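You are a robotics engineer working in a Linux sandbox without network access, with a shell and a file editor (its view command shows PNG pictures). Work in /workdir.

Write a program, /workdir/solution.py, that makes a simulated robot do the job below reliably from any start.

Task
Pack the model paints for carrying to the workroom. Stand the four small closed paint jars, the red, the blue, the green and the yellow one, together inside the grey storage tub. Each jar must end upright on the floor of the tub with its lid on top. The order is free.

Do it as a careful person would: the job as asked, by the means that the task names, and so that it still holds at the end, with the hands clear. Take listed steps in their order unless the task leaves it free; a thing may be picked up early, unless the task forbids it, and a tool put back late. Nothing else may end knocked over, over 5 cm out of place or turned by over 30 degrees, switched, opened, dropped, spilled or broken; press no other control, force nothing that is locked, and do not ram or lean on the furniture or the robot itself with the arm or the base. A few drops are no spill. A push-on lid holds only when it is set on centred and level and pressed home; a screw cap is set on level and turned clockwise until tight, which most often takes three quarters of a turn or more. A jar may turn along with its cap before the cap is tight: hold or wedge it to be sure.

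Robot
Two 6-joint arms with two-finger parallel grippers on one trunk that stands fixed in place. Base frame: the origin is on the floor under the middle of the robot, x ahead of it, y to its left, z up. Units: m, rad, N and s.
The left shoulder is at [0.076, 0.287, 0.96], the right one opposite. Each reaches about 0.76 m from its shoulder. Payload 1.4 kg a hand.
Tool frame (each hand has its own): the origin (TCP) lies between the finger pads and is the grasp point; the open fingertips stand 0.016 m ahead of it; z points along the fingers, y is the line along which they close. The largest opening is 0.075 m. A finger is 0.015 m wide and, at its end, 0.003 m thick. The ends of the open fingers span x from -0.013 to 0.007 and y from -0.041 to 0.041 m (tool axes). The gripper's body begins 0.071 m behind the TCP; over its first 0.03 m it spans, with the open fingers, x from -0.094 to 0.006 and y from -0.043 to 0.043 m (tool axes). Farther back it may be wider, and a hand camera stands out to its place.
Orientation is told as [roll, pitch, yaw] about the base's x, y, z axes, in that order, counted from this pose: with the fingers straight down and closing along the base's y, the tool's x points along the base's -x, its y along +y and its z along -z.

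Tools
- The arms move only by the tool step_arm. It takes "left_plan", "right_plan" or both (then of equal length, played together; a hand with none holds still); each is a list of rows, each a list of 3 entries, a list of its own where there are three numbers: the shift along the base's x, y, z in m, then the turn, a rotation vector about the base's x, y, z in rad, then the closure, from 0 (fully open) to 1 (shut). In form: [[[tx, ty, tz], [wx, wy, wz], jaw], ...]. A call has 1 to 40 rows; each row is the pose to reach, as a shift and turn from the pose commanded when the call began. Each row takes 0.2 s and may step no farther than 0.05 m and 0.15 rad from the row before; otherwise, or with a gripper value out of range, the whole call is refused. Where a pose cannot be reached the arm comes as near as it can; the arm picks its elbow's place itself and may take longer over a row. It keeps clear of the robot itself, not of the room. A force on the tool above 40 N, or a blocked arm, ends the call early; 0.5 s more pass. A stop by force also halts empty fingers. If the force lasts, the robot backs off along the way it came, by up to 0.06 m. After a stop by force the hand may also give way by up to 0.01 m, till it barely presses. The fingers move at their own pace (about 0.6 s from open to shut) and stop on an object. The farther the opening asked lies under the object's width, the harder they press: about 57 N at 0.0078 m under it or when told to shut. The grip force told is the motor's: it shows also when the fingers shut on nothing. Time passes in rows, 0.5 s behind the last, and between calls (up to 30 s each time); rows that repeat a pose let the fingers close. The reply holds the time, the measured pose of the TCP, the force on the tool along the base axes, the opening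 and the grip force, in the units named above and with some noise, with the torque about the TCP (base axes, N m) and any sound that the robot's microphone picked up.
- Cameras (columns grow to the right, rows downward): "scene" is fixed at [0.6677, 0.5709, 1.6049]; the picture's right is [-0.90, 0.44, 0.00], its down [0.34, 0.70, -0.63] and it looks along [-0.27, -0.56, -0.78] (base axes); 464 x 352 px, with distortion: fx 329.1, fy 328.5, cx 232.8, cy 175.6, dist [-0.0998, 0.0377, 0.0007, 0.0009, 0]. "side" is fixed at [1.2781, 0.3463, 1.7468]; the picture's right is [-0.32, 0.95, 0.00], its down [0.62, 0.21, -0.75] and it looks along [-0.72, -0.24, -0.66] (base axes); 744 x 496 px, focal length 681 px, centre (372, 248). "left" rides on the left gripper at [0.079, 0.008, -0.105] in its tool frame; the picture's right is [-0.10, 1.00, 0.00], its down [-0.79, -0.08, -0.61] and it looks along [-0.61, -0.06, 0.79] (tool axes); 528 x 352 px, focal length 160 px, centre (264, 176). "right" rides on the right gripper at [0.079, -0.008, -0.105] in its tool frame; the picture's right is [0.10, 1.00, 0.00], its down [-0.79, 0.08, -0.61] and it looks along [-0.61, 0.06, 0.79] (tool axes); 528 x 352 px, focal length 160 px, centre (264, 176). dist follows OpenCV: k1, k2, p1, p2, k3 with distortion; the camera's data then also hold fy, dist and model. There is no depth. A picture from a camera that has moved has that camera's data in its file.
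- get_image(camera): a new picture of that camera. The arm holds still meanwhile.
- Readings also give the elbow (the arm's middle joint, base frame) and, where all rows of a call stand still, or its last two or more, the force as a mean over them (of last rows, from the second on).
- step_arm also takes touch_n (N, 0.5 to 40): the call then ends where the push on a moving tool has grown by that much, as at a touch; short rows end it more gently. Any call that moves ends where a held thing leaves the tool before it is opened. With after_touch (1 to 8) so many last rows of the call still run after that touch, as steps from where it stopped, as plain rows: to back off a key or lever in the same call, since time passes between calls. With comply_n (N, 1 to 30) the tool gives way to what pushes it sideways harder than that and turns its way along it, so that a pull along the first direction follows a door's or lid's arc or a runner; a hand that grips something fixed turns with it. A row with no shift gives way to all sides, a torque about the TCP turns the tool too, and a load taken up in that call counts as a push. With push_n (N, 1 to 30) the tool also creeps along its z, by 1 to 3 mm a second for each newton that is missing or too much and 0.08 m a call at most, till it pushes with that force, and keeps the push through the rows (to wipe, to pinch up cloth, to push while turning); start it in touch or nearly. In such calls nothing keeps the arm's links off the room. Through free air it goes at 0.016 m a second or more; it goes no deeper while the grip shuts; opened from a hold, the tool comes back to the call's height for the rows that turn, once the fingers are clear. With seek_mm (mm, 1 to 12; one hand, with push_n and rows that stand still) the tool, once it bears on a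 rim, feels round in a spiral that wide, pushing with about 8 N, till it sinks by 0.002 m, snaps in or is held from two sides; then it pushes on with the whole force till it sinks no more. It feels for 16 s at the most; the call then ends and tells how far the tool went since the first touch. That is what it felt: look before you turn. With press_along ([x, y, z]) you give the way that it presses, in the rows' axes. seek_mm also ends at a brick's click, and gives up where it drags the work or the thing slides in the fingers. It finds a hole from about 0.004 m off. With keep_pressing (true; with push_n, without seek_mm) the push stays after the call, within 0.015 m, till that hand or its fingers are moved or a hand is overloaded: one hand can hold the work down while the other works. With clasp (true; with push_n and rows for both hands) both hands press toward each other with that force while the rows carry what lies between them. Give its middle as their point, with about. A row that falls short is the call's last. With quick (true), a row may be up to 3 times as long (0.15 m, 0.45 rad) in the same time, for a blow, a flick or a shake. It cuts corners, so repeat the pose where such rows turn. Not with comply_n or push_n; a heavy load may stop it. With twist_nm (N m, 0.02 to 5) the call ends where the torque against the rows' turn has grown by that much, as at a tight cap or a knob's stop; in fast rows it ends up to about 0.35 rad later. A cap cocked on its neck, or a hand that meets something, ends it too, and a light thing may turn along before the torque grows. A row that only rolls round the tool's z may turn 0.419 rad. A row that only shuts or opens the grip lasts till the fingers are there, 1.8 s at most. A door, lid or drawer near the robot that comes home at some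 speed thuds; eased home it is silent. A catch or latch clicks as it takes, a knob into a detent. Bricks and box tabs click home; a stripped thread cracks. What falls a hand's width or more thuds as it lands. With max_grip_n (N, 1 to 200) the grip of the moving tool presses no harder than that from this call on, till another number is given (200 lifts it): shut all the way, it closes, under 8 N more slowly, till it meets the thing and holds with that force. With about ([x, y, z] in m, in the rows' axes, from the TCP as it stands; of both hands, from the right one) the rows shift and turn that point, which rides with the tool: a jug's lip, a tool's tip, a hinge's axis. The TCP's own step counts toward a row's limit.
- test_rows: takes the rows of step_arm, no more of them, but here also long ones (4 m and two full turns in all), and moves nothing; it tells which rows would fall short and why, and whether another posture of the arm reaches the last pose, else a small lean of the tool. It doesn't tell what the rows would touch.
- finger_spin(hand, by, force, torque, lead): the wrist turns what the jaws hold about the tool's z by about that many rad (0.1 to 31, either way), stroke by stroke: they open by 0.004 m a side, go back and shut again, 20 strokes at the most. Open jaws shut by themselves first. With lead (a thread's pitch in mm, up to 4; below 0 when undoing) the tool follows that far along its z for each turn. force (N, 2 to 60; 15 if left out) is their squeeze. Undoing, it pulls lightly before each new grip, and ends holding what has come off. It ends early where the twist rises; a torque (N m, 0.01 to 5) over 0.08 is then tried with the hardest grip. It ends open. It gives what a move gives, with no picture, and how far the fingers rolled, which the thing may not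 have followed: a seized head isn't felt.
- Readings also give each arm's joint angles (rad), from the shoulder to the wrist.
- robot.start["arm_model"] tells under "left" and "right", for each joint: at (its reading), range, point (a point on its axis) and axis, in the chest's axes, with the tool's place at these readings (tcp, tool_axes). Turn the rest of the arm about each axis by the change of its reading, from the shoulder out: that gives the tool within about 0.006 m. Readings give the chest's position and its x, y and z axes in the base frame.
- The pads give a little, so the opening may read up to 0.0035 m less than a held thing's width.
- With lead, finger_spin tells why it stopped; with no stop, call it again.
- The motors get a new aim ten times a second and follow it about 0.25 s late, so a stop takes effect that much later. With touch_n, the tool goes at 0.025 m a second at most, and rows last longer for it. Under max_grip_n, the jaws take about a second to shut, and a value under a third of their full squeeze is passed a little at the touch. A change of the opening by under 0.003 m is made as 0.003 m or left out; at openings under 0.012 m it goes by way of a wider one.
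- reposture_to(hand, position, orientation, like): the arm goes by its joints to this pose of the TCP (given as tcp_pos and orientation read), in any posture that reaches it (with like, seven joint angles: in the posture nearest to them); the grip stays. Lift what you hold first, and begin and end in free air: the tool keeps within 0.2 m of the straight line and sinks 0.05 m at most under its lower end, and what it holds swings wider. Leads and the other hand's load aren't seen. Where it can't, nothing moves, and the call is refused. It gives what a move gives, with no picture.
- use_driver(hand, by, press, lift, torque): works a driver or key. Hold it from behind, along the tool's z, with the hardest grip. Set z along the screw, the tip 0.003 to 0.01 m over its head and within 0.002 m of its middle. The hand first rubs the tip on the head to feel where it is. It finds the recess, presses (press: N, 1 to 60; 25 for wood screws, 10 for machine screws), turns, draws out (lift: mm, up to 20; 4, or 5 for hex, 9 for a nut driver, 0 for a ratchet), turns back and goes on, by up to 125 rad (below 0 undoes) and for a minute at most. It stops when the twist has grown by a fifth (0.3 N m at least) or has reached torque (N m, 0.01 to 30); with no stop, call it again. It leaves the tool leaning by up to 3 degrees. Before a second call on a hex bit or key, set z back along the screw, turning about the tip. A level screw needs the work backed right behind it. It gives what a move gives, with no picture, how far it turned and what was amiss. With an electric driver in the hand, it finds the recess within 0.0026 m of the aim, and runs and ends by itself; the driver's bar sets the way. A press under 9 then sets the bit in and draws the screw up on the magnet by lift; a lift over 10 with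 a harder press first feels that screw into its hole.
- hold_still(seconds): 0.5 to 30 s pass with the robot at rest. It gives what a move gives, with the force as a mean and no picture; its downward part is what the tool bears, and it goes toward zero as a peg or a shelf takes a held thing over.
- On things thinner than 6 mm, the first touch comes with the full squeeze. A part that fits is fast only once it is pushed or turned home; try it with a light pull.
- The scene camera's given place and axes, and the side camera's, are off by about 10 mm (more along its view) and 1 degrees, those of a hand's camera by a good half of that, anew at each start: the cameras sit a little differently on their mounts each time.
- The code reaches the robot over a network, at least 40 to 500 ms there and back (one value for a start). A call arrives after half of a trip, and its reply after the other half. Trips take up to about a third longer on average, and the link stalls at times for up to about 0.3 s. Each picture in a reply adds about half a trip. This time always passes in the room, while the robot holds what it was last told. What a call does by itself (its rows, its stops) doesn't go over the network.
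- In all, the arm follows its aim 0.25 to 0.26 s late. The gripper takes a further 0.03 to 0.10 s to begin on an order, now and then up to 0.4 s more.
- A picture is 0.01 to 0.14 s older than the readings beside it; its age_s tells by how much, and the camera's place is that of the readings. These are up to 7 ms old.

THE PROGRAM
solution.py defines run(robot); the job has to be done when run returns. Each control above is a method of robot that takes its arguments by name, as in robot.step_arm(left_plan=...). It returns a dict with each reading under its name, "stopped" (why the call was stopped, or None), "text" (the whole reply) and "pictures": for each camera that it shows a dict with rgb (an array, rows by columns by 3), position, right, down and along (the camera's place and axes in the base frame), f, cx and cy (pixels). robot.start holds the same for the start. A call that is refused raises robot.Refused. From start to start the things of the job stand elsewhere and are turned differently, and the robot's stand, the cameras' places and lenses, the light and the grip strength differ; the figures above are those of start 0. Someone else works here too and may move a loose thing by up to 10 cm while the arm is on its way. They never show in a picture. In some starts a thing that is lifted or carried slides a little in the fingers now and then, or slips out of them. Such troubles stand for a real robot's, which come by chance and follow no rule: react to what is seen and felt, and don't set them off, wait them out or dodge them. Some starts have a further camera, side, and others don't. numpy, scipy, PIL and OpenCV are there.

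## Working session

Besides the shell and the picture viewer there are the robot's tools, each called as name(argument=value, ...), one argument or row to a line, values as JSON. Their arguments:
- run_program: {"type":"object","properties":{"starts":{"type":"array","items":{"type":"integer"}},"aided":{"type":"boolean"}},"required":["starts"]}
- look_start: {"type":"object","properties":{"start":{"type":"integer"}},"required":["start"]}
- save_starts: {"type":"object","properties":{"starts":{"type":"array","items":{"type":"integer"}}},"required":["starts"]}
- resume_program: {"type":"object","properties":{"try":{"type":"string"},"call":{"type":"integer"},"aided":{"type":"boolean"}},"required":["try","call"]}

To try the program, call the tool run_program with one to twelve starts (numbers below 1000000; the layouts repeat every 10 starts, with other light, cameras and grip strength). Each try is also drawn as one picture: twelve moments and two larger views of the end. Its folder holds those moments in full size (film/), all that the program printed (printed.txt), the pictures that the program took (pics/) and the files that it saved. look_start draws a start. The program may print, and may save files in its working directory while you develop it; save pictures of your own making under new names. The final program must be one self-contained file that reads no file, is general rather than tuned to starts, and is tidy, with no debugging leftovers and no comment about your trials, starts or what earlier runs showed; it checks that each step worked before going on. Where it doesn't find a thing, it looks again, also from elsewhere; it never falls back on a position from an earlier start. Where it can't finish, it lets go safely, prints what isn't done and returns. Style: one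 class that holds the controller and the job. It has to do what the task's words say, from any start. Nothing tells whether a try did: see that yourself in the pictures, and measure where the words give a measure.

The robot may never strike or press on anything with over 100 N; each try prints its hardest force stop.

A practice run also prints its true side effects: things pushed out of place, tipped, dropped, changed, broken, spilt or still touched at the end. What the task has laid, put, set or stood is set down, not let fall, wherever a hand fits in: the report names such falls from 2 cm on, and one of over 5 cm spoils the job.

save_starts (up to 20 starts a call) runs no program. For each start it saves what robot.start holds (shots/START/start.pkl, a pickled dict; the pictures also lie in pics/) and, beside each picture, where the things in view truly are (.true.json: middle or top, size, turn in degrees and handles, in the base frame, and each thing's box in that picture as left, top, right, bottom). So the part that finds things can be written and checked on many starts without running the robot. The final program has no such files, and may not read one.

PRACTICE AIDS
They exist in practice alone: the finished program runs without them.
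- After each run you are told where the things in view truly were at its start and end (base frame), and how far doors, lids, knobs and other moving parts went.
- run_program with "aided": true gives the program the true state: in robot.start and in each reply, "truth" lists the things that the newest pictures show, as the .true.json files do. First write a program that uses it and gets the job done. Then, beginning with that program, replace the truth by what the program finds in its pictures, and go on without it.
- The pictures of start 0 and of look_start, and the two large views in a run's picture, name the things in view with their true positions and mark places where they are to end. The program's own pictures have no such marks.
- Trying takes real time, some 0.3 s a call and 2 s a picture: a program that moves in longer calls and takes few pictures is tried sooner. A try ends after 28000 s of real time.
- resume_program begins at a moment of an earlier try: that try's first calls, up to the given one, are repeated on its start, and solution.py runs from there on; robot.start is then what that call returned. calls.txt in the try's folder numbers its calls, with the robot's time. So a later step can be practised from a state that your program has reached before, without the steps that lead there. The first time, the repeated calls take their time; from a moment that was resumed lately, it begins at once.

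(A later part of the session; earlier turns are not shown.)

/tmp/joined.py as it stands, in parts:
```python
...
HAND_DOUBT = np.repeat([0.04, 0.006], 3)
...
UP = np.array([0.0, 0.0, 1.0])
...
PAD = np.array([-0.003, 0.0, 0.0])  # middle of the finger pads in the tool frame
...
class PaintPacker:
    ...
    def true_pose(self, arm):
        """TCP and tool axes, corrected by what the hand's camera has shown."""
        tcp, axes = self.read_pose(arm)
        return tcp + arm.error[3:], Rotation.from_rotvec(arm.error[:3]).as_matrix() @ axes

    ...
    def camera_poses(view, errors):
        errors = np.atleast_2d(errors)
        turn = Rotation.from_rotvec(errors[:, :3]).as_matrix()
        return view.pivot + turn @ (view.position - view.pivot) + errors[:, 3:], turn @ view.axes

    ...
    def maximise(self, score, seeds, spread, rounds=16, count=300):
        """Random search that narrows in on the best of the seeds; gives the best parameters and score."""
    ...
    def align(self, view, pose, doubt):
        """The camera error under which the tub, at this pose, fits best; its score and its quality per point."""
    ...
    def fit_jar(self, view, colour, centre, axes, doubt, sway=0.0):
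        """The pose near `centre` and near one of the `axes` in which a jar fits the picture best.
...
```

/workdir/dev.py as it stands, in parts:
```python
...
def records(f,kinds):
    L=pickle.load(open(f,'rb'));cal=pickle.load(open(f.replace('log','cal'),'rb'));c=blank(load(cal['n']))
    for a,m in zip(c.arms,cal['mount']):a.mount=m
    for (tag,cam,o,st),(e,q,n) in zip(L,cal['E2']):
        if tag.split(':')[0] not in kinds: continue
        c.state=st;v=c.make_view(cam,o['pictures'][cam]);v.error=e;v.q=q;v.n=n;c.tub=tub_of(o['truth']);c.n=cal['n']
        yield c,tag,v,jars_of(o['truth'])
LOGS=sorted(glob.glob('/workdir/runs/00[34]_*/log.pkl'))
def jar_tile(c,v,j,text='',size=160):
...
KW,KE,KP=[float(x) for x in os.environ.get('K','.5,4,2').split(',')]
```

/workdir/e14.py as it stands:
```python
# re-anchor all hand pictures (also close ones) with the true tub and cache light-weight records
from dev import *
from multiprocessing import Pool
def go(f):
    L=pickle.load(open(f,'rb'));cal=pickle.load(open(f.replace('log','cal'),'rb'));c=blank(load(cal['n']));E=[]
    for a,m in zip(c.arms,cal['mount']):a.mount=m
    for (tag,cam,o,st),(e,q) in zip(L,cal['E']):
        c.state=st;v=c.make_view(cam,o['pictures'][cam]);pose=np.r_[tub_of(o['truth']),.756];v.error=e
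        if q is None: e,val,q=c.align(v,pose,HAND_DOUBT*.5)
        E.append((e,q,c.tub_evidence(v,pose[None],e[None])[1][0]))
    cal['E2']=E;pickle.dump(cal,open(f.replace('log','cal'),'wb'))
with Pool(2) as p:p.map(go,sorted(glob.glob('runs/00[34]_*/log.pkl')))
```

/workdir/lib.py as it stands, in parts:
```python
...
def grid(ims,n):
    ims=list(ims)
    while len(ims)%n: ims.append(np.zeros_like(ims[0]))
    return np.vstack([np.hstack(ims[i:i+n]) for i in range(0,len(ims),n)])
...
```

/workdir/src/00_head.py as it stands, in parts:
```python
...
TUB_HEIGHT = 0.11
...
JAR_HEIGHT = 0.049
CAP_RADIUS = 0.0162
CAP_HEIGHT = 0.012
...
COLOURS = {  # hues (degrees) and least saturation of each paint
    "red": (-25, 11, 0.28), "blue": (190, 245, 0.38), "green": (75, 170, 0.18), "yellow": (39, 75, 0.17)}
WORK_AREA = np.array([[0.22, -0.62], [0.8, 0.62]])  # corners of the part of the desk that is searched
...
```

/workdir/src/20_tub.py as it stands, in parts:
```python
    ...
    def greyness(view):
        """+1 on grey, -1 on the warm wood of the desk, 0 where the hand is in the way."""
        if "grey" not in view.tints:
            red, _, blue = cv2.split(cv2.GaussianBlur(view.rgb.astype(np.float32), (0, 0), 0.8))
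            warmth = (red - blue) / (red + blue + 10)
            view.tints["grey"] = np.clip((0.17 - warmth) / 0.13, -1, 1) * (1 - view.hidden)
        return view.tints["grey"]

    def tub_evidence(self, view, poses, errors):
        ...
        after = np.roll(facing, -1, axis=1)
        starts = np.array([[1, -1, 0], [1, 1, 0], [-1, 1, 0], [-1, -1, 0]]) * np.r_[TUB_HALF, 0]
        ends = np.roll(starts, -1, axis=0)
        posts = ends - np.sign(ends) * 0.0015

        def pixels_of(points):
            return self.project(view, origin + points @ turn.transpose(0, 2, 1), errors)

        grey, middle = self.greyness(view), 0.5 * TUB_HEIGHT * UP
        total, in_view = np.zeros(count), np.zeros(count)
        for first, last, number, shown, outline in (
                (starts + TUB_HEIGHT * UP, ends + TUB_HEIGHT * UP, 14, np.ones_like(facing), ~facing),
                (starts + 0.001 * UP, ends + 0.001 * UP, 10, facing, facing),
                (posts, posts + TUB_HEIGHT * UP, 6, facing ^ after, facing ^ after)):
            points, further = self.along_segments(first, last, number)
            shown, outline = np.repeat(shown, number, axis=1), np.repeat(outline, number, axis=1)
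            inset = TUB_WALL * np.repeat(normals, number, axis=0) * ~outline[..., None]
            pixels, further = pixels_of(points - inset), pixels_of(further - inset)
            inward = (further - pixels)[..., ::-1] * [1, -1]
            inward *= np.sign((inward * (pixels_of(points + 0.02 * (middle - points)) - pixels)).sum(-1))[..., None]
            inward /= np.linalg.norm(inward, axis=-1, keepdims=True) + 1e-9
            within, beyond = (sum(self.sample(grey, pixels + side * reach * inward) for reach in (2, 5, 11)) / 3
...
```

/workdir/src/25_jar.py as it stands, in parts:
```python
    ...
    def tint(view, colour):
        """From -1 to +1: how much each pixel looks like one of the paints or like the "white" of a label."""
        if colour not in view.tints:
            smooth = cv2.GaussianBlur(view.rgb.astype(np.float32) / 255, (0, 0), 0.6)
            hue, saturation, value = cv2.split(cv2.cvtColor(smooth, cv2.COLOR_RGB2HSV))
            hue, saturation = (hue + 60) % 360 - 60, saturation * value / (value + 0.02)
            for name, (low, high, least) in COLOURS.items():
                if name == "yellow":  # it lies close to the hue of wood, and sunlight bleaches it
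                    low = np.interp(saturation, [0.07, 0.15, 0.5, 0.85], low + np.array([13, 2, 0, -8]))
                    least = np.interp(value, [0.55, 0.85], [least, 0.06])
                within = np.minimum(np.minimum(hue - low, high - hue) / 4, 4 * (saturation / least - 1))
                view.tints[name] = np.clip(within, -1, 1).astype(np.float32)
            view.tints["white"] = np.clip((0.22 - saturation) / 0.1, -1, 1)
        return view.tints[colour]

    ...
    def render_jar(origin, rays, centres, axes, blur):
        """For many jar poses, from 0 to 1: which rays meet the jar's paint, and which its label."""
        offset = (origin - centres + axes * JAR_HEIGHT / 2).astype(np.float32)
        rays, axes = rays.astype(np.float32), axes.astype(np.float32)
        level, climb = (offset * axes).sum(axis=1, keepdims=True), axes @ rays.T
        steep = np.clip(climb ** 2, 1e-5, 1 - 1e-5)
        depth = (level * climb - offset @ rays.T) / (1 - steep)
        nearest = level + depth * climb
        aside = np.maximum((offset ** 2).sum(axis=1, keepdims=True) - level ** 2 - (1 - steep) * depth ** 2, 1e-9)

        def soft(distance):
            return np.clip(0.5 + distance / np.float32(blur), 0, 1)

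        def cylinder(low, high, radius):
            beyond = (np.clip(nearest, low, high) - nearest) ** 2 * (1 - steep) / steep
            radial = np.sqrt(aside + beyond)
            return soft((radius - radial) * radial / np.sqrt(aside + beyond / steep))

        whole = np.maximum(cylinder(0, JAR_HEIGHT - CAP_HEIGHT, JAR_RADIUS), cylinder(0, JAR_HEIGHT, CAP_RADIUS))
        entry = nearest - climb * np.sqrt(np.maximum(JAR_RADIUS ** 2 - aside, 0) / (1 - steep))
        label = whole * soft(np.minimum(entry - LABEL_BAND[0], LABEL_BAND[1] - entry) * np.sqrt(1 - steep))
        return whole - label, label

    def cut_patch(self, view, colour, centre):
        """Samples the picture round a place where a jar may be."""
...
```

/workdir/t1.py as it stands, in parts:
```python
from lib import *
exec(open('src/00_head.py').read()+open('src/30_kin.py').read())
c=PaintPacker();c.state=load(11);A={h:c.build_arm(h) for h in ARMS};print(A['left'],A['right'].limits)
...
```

View /workdir/view/z.png

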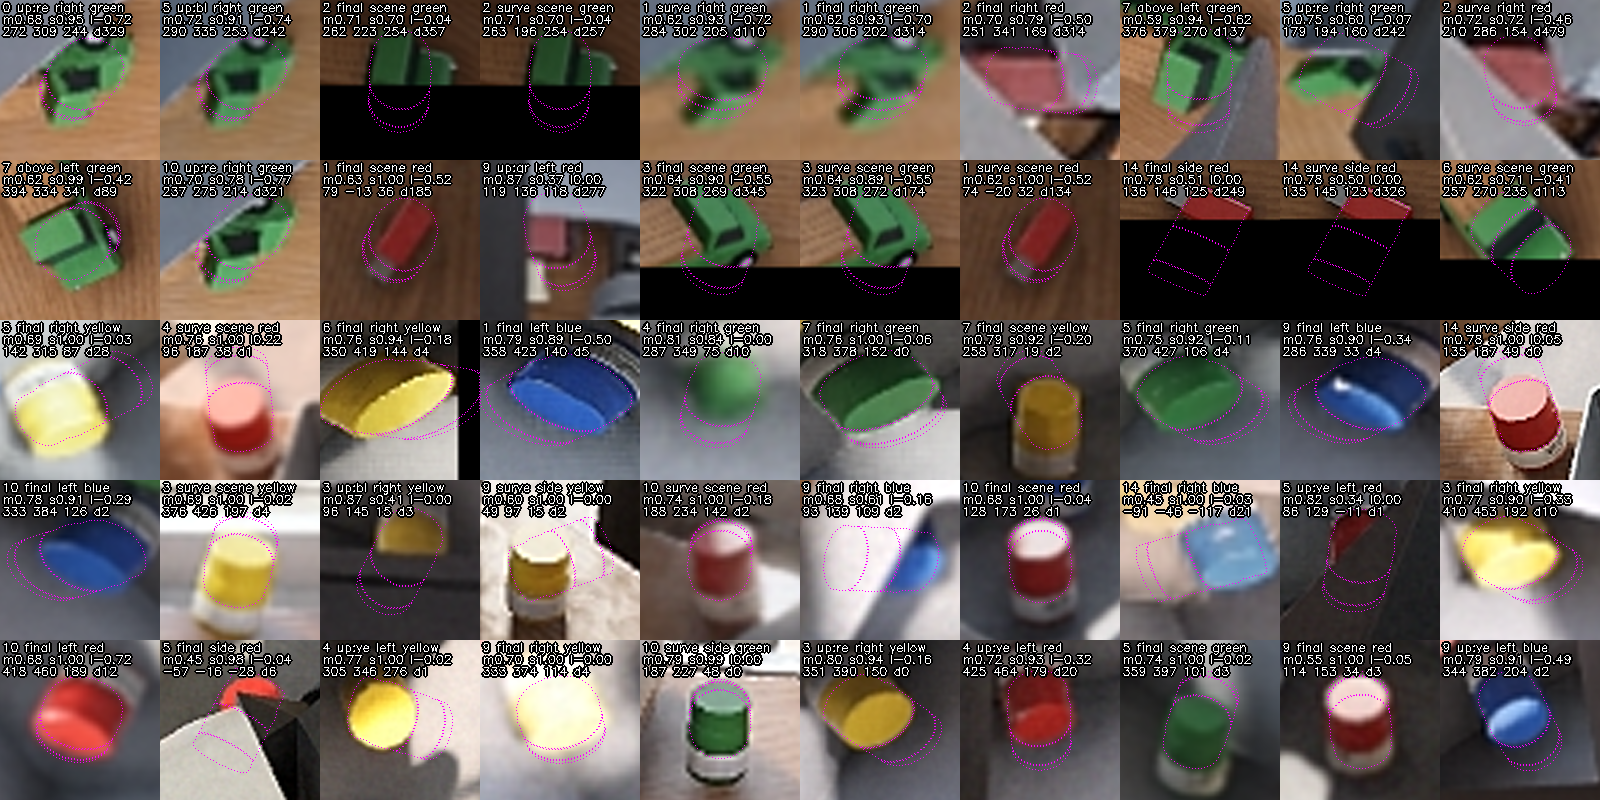

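```bash
cd /workdir && export OMP_NUM_THREADS=1 OPENBLAS_NUM_THREADS=1; cat > e19.py <<'E'
from dev import *
R=[]
for f in LOGS[:7]:
    for c,tag,v,J in records(f,('down',)):
        col=tag[5:];P=np.array(J[col]['centre'])
        if col=='yellow': continue
        j=c.fit_jar(v,col,P,UP,.02);j=c.fit_jar(v,col,j.centre,UP,.02,.05)
        o=c.camera_poses(v,v.error)[0][0];d=(P-o)/np.linalg.norm(P-o)
        if j.shown>.9:R.append((-d[2],jar_tile(c,v,j,'',390)))
R.sort(key=lambda r:r[0]);cv2.imwrite('view/z.png',grid([r[1] for r in R[:4]],4))
E
python e19.py
```

```text
(no output)
```

View /workdir/view/z.png

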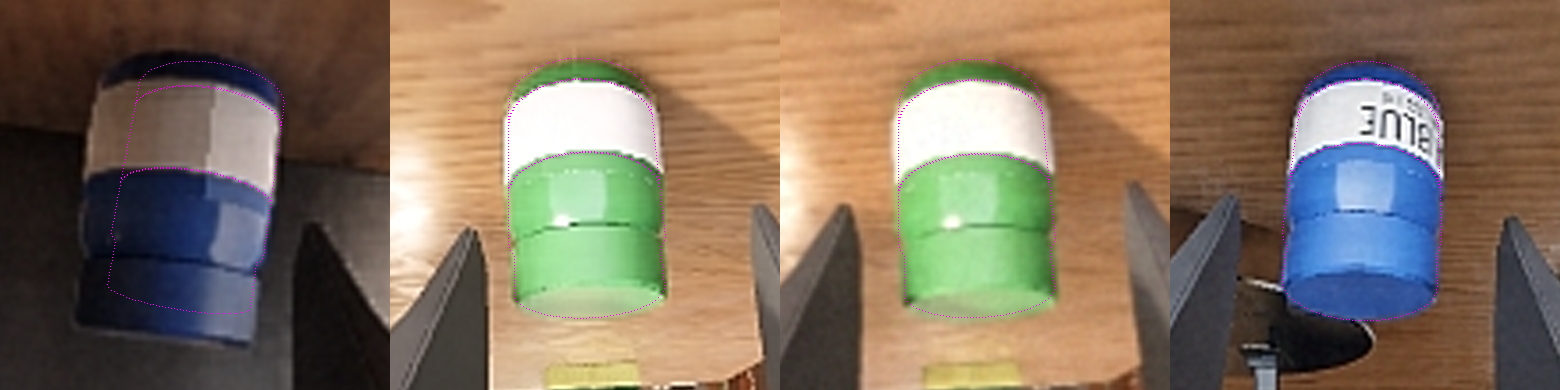

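```bash
cd /workdir && export OMP_NUM_THREADS=1 OPENBLAS_NUM_THREADS=1; cat > e20.py <<'E'
from dev import *
import dev
from multiprocessing import Pool
G=[(.15,.11,.11),(.15,.11,.106),(.15,.11,.114),(.15,.108,.11),(.15,.112,.11)]
def go(f):
    R=[]
    for c,tag,v,J in records(f,('up','survey')):
        if not v.arm or v.q<.6: continue
        r=[]
        for g in G:
            dev.TUB_HALF=np.array(g[:2]);dev.TUB_HEIGHT=g[2]
            e,val,q=c.align(v,np.r_[c.tub,.756],HAND_DOUBT);r.append(val)
        R.append(np.r_[tag[0]=='u',np.array(r)-r[0],v.error[5]*1000])
    return R
with Pool(2) as p:R=np.array(sum(p.map(go,LOGS[:8]),[]))
for k in(0,1):print(R[R[:,0]==k].mean(0),R[R[:,0]==k].std(0))
E
time python e20.py
```

```text
[ 0.      0.     -0.021  -1.8087 -0.4099 -0.4296  3.5742] [0.     0.     0.9238 0.5874 0.4381 0.5485 1.8771]
[ 1.      0.     -0.1094 -0.4418 -0.3846 -0.1123 -0.9922] [0.     0.     0.2838 0.3299 0.6566 0.5119 3.1737]
real	0m42.744s
user	1m15.990s
sys	0m0.790s
```

```bash
cd /workdir && export OMP_NUM_THREADS=1 OPENBLAS_NUM_THREADS=1; python - <<'E'
s=open('src/20_tub.py').read()
s=s.replace('''        grey, middle = self.greyness(view), 0.5 * TUB_HEIGHT * UP
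''','''        grey = self.greyness(view)
        foot, middle, rim = np.outer([0.002, TUB_HEIGHT / 2, TUB_HEIGHT - 0.001], UP)
''').replace('(starts + TUB_HEIGHT * UP, ends + TUB_HEIGHT * UP, 14','(starts + rim, ends + rim, 14').replace('(starts + 0.001 * UP, ends + 0.001 * UP, 10','(starts + foot, ends + foot, 10').replace('(posts, posts + TUB_HEIGHT * UP, 6','(posts + foot, posts + rim, 6')
open('src/20_tub.py','w').write(s)
s=open('src/25_jar.py').read()
s=s.replace('''            hue, saturation = (hue + 60) % 360 - 60, saturation * value / (value + 0.02)
''','''            hue, saturation = (hue + 60) % 360 - 60, saturation * value / (value + 0.01)
            lit = np.minimum(value / 0.2, 1)
''').replace('''                within = np.minimum(np.minimum(hue - low, high - hue) / 4, 4 * (saturation / least - 1))
                view.tints[name] = np.clip(within, -1, 1).astype(np.float32)
''','''                strength = np.interp(saturation / least, [0.4, 1.0, 1.25], [-1, 0, 1])
                within = np.clip(np.minimum(hue - low, high - hue) / 4, -1, 1)
                view.tints[name] = (lit * np.minimum(within, strength)).astype(np.float32)
''')
open('src/25_jar.py','w').write(s)
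s=open('src/00_head.py').read()
s=s.replace('(190, 245, 0.38)','(190, 250, 0.34)').replace('CAP_RADIUS = 0.0162','CAP_RADIUS = 0.0163')
open('src/00_head.py','w').write(s)
E
python e9.py; python e14.py; python e15.py; python e10.py; python e18.py
```

```text
hover red 15 depth -1.5 +- 3.9 lat 2.7 match 0.87 min 0.84 label 0.33 t 0.13
hover blue 14 depth -1.9 +- 2.7 lat 2.8 match 0.87 min 0.81 label 0.40 t 0.13
hover green 12 depth -1.8 +- 4.7 lat 3.2 match 0.87 min 0.84 label 0.51 t 0.13
hover yellow 10 depth -2.5 +- 5.5 lat 3.1 match 0.85 min 0.77 label 0.33 t 0.12
near red 14 depth -1.6 +- 3.9 lat 3.1 match 0.86 min 0.83 label 0.33 t 0.13
near blue 13 depth -2.1 +- 2.7 lat 2.7 match 0.87 min 0.78 label 0.44 t 0.13
near green 12 depth -0.9 +- 5.0 lat 3.4 match 0.87 min 0.83 label 0.52 t 0.13
near yellow 10 depth -2.2 +- 4.7 lat 3.2 match 0.85 min 0.80 label 0.41 t 0.12
down red 14 depth 0.4 +- 3.8 lat 3.2 match 0.85 min 0.82 label 0.37 t 0.13
down blue 12 depth -0.6 +- 5.9 lat 3.2 match 0.85 min 0.70 label 0.42 t 0.13
down green 12 depth -1.4 +- 5.2 lat 3.5 match 0.85 min 0.68 label 0.52 t 0.13
down yellow 10 depth -1.7 +- 3.7 lat 3.1 match 0.85 min 0.79 label 0.47 t 0.12
0 True [ 2  0 -6  0] 7.1s | [ -4 -12 -16   0] 0.76 [-19   4   0   3] 0.85 [ 9  7 -9  0] 0.80
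4 True [  5   1 -12   0] 5.2s | [ -8  10 -22   0] 0.76 [16 -5 -6 -1] 0.73 [ 13   4 -14   1] 0.80
1 True [12 -1 -2  1] 7.5s | [ 3 -4 -7  0] 0.62 [21 -2 -2  1] 0.67 [17  2 -1  2] 0.78
10 True [ 1  0 -4  0] 5.1s | [-13 -15   1   0] 0.62 [-17   5  -3   3] 0.82 [11  7 -6  1] 0.80
14 True [  3   1 -11  -1] 4.9s | [-12   8   9  -1] 0.82 [19 -8 -6 -3] 0.77 [ 13   4 -20   1] 0.79
2 True [ 2 -3 -4 -1] 5.3s | [-14 -15   3  -2] 0.58 [-19  11  -5   3] 0.87 [13  8 -5  1] 0.78
3 True [ 0  2 -5 -1] 5.0s | [  3  10 -16  -1] 0.50 [15 -7  1 -4] 0.85 [-30  -9 -10  -4] 0.75
5 True [-1  1 -7  0] 5.3s | [ -3   9 -20   0] 0.61 [ 5 -2 -4 -1] 0.83 [-6 -1 -9 -1] 0.80
6 True [ 0 -2 -1  0] 5.4s | [ -8  -9 -12  -1] 0.72 [-7 -3  3  1] 0.76 [ 2 -1 -4  0] 0.75
7 True [-1  0  0 -1] 5.2s | [-9  4  7 -1] 0.76 [-5  5 -3  1] 0.85 [5 2 2 1] 0.89
8 True [ 3 -2 -9  0] 5.5s | [-10  -8 -14   0] 0.83 [ 0  1 -6  0] 0.85 [ -5  -7 -13  -3] 0.75
9 True [ 0  0 -3  0] 7.4s | [-10 -11  -8   1] 0.68 [-7  6 -3  2] 0.84 [-9 -5 -2 -2] 0.88
550 535 err [ 3.5235  8.4459 15.065 ] match [0.5384 0.646  0.7464 0.8034] margin [-53.4763 -34.472  -26.0664  -6.2459  13.7194]
[0.1127 0.1878 0.2774 0.3706] [0.0754 0.1185 0.182  0.232 ]
```

```bash
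cd /workdir && export OMP_NUM_THREADS=1 OPENBLAS_NUM_THREADS=1; cat > e21.py <<'E'
from dev import *
from multiprocessing import Pool
def go(f):
    R=[];Q=[]
    for c,tag,v,J in records(f,('above','grip','lift','over','in','up','survey')):
        k=tag.split(':')[0];Q.append((k,v.q,v.n))
        if k in('up','survey'): continue
        col=tag.split(':')[1];P=np.array(J[col]['centre'])
        if k=='above': E=v.error;continue
        if k in('grip','lift'): v.error=E
        v.arm.error=v.error;p,A=c.true_pose(v.arm);p=p+A@PAD
        if k=='grip': off=(P-p)@A*[1,0,1];ax=UP@A*[1,0,1];ax/=np.linalg.norm(ax);R.append('%d %s lean %d: '%(c.n,col[0],np.degrees(np.arctan2(-ax[0],-ax[2]))))
        if v.gap<.02: continue
        j=c.fit_jar(v,col,p+A@off,A@ax,.012,.15)
        a=j.axis@A
        R[-1]+=' %s %d(%d) m%.2f s%.1f|'%((((j.centre-p)@A-off)*1000).round().astype(int),np.degrees(np.arctan2(-a[0],-a[2])-np.arctan2(-ax[0],-ax[2])),np.degrees(a[1]),j.match,j.shown) if k!='in' else ''
    return R,Q
with Pool(2) as p:O=p.map(go,LOGS)
print('\n'.join(sum([o[0] for o in O],[])[:30]));Q=sum([o[1] for o in O],[])
for k in('survey','above','over','up'): print(k,np.percentile([q[1] for q in Q if q[0]==k],[0,5,25,50]),np.percentile([q[2] for q in Q if q[0]==k],[0,5,25,50]),[(round(q[1],2).item(),int(q[2])) for q in Q if q[0]==k and q[1]<.55])
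E
python e21.py
```

```text
0 y lean -5:  [ 7  0 -4] -6(0) m0.88 s1.0|
0 y lean -5:  [ 4  0 -2] -5(0) m0.88 s1.0| [ 3  0 -2] -4(0) m0.88 s1.0| [2 0 2] -5(-1) m0.90 s1.0|
0 g lean -15:  [-4  1  5] -3(-2) m0.89 s0.9| [ 0  2 17] -7(0) m0.86 s0.9| [-7  1 27] -1(-2) m0.89 s1.0|
0 b lean -6:  [ 1  0 -5] -5(0) m0.90 s1.0| [ 1  0 -5] -3(-1) m0.90 s1.0| [ 0  1 -1] -5(0) m0.88 s1.0|
0 r lean 14:  [ 3  0 -1] -11(0) m0.86 s1.0|
0 r lean 14:  [ 3  0 -1] -11(0) m0.85 s1.0| [ 3  1 -1] -10(0) m0.86 s1.0| [ 3  0 -3] -12(-1) m0.88 s1.0|
4 r lean 0:  [ 1  0 -3] -9(2) m0.85 s1.0| [ 1  0 -3] -9(0) m0.84 s1.0| [ 1  0 -2] -8(0) m0.90 s1.0|
4 b lean 10: 
4 b lean -9:  [0 0 0] 0(0) m0.00 s0.0| [3 0 0] -3(0) m0.88 s1.0| [ 5 -2 -2] -8(3) m0.91 s1.0|
4 g lean 36:  [-5 -1  2] -11(0) m0.86 s0.9| [-5 -1  2] -10(1) m0.85 s0.9| [-4 -1 -1] -12(1) m0.87 s1.0|
4 y lean -5:  [0 0 0] 0(0) m0.00 s0.0| [ 2 -1  7] -6(-2) m0.89 s1.0| [5 0 5] -9(-2) m0.91 s1.0|
1 g lean 7:  [ 6  0 -3] -9(0) m0.86 s1.0| [ 6  0 -4] -8(1) m0.82 s1.0| [ 6 -1 -3] -9(0) m0.90 s1.0|
1 y lean -3:  [ 2  0 -3] -5(0) m0.80 s1.0| [ 1  0 -2] -3(0) m0.80 s1.0| [3 0 1] -5(0) m0.82 s1.0|
1 b lean -1:  [ 5  0 -3] -6(0) m0.90 s1.0| [ 4  0 -1] -4(0) m0.89 s1.0| [ 4  0 -2] -6(0) m0.90 s1.0|
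1 r lean -12:  [ 1  0 -7] -3(1) m0.88 s1.0| [ 1  0 -5] 0(0) m0.88 s1.0| [ 2  0 -8] -5(-1) m0.91 s1.0|
10 y lean -4:  [ 4  0 -4] -5(0) m0.90 s1.0| [ 4 -1 -3] -3(0) m0.89 s1.0| [ 4 -1 -1] -4(0) m0.90 s1.0|
10 g lean -7:  [  0  -1 -10] -2(0) m0.90 s1.0| [-1 -1 -7] -1(0) m0.89 s1.0| [ 0 -1 -9] -3(0) m0.90 s1.0|
10 b lean -5:  [ 2  0 -3] -4(0) m0.90 s1.0| [ 2  0 -3] -2(0) m0.89 s1.0| [ 2  0 -4] -5(0) m0.90 s1.0|
10 r lean 20:  [4 0 1] -11(0) m0.88 s1.0| [4 0 0] -11(0) m0.89 s1.0| [4 0 0] -11(0) m0.89 s1.0|
14 r lean 6:  [ 3  0 -4] -12(1) m0.89 s1.0|
14 r lean 6:  [  4  -1 -13] -14(5) m0.88 s1.0| [  4   0 -14] -13(1) m0.89 s1.0| [  6   1 -16] -11(0) m0.88 s1.0|
14 b lean -3:  [0 0 0] 0(0) m0.00 s0.0|
14 g lean 38:  [-5  0  5] -11(0) m0.86 s0.9| [-5  0  5] -10(0) m0.86 s0.9| [-5 -1  5] -12(1) m0.87 s1.0|
14 y lean -11:  [-1 -1  0] 0(0) m0.75 s0.2| [ 3  0 -4] -4(-2) m0.90 s1.0| [ 4  1 -3] -4(-1) m0.91 s1.0|
14 b lean 43:  [-5  3  9] -11(-6) m0.78 s0.9| [-4  2  8] -9(-4) m0.80 s0.9| [-4  2  7] -9(-2) m0.80 s1.0|
2 r lean 0:  [-1 -1 -3] -7(0) m0.88 s1.0| [-2 -1 -3] -7(0) m0.88 s1.0| [ 0  0 -6] -8(2) m0.83 s1.0|
2 b lean 30:  [ 5 -1  0] -12(1) m0.86 s1.0| [ 4 -1  3] -10(1) m0.79 s1.0| [5 0 2] -10(1) m0.87 s1.0|
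2 g lean -5:  [ 8  0 -8] -4(0) m0.90 s1.0| [ 8 -1 -7] -3(0) m0.90 s1.0| [ 9  0 -9] -4(0) m0.91 s1.0|
2 y lean 0:  [-5  0  0] -8(0) m0.89 s1.0| [-4  0 -1] -9(0) m0.90 s1.0| [-5 -1  2] -7(0) m0.86 s1.0|
3 y lean 1:  [ 1  0 -1] -7(-1) m0.89 s1.0| [ 1  0 -1] -7(0) m0.89 s1.0| [ 0 -1  1] -10(1) m0.90 s1.0|
survey [0.5003 0.581  0.7243 0.7765] [63.     66.7562 74.647  80.5   ] [(0.54, 88), (0.5, 78)]
above [0.     0.4184 0.77   0.8369] [ 0.   13.   26.75 36.  ] [(0.0, 0), (0.42, 13), (0.0, 0), (0.4, 13)]
over [0.7393 0.7689 0.8528 0.8922] [26.    27.375 31.    52.   ] []
up [0.7595 0.812  0.8739 0.9162] [24.  25.4 31.  49. ] []
```

```bash
cd /workdir && export OMP_NUM_THREADS=1 OPENBLAS_NUM_THREADS=1; sed -i 's/whole = np.maximum(cylinder(0, JAR_HEIGHT - CAP_HEIGHT, JAR_RADIUS), cylinder(0, JAR_HEIGHT, CAP_RADIUS))/whole = np.maximum(cylinder(*BODY_BAND, JAR_RADIUS), cylinder(BODY_BAND[1], JAR_HEIGHT, CAP_RADIUS))/' src/25_jar.py
sed -i 's/^CAP_HEIGHT = .*/BODY_BAND = (0.002, 0.035)  # heights over the foot of a jar between which it has its full width/' src/00_head.py
cat > e22.py <<'E'
from dev import *
import dev
from scipy.optimize import minimize
S=[]
for f in LOGS:
    for c,tag,v,J in records(f,('down',)):
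        col=tag[5:];P=np.array(J[col]['centre'])
        j=c.fit_jar(v,col,P,UP,.02);j=c.fit_jar(v,col,j.centre,UP,.02)
        o=c.camera_poses(v,v.error)[0][0];d=(P-o)/np.linalg.norm(P-o)
        if j.shown>.9 and j.match>.8 and -d[2]<.8: S.append((c.cut_patch(v,col,j.centre),j.centre,np.cross(d,UP)/np.linalg.norm(d[:2])))
print(len(S));n=len(S)
def sc(p,X,A):
    pa,la=c.render_jar(p.origin,p.rays,X,A,p.blur);w=pa+la
    return pa@p.paint+KW*la@p.white+KE*np.maximum(pa*(1-pa),w*(1-w))@p.edges
def ev(g,tilt=0):
    dev.CAP_RADIUS=g[0];dev.BODY_BAND=(g[1],g[2]);dev.LABEL_BAND=(g[3],g[4]);T=[];c.random=np.random.default_rng(0)
    for p,x,h in S:
        f=lambda q:sc(p,q[:,:3],Rot.from_rotvec(q[:,3:]*h).apply(UP))
        sp=np.array([.002,.002,.002,tilt]);q,val=c.maximise(f,np.r_[x,0]+c.random.normal(size=(40,4))*sp,sp/2,rounds=12,count=40);T.append((val,np.degrees(q[3]),(q[2]-x[2])*1000))
    return np.mean(T,0)
g=[.0163,.002,.035,.006,.025];b=ev(g)[0];print(b,ev(g,.1))
for it in range(3):
  for k,st in enumerate([.0004,.001,.002,.001,.001]):
    for s in(1,-1):
        h=list(g);h[k]+=s*st;e=ev(h)[0]
        if e>b: g,b=h,e;break
  print(np.array(g),b,ev(g,.1))
E
time python e22.py
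```

```text
14
464.2200599099041 [484.4284   8.048    1.2137]
[0.0167 0.003  0.033  0.007  0.024 ] 479.86028987803354 [486.0904   4.5674   0.2221]
[0.0167 0.004  0.031  0.008  0.023 ] 485.2011466157083 [486.1135   1.1982   0.081 ]
[0.0163 0.005  0.029  0.008  0.023 ] 486.65670557787445 [487.446    0.7204   1.0262]
real	0m19.478s
user	0m17.666s
sys	0m0.915s
```

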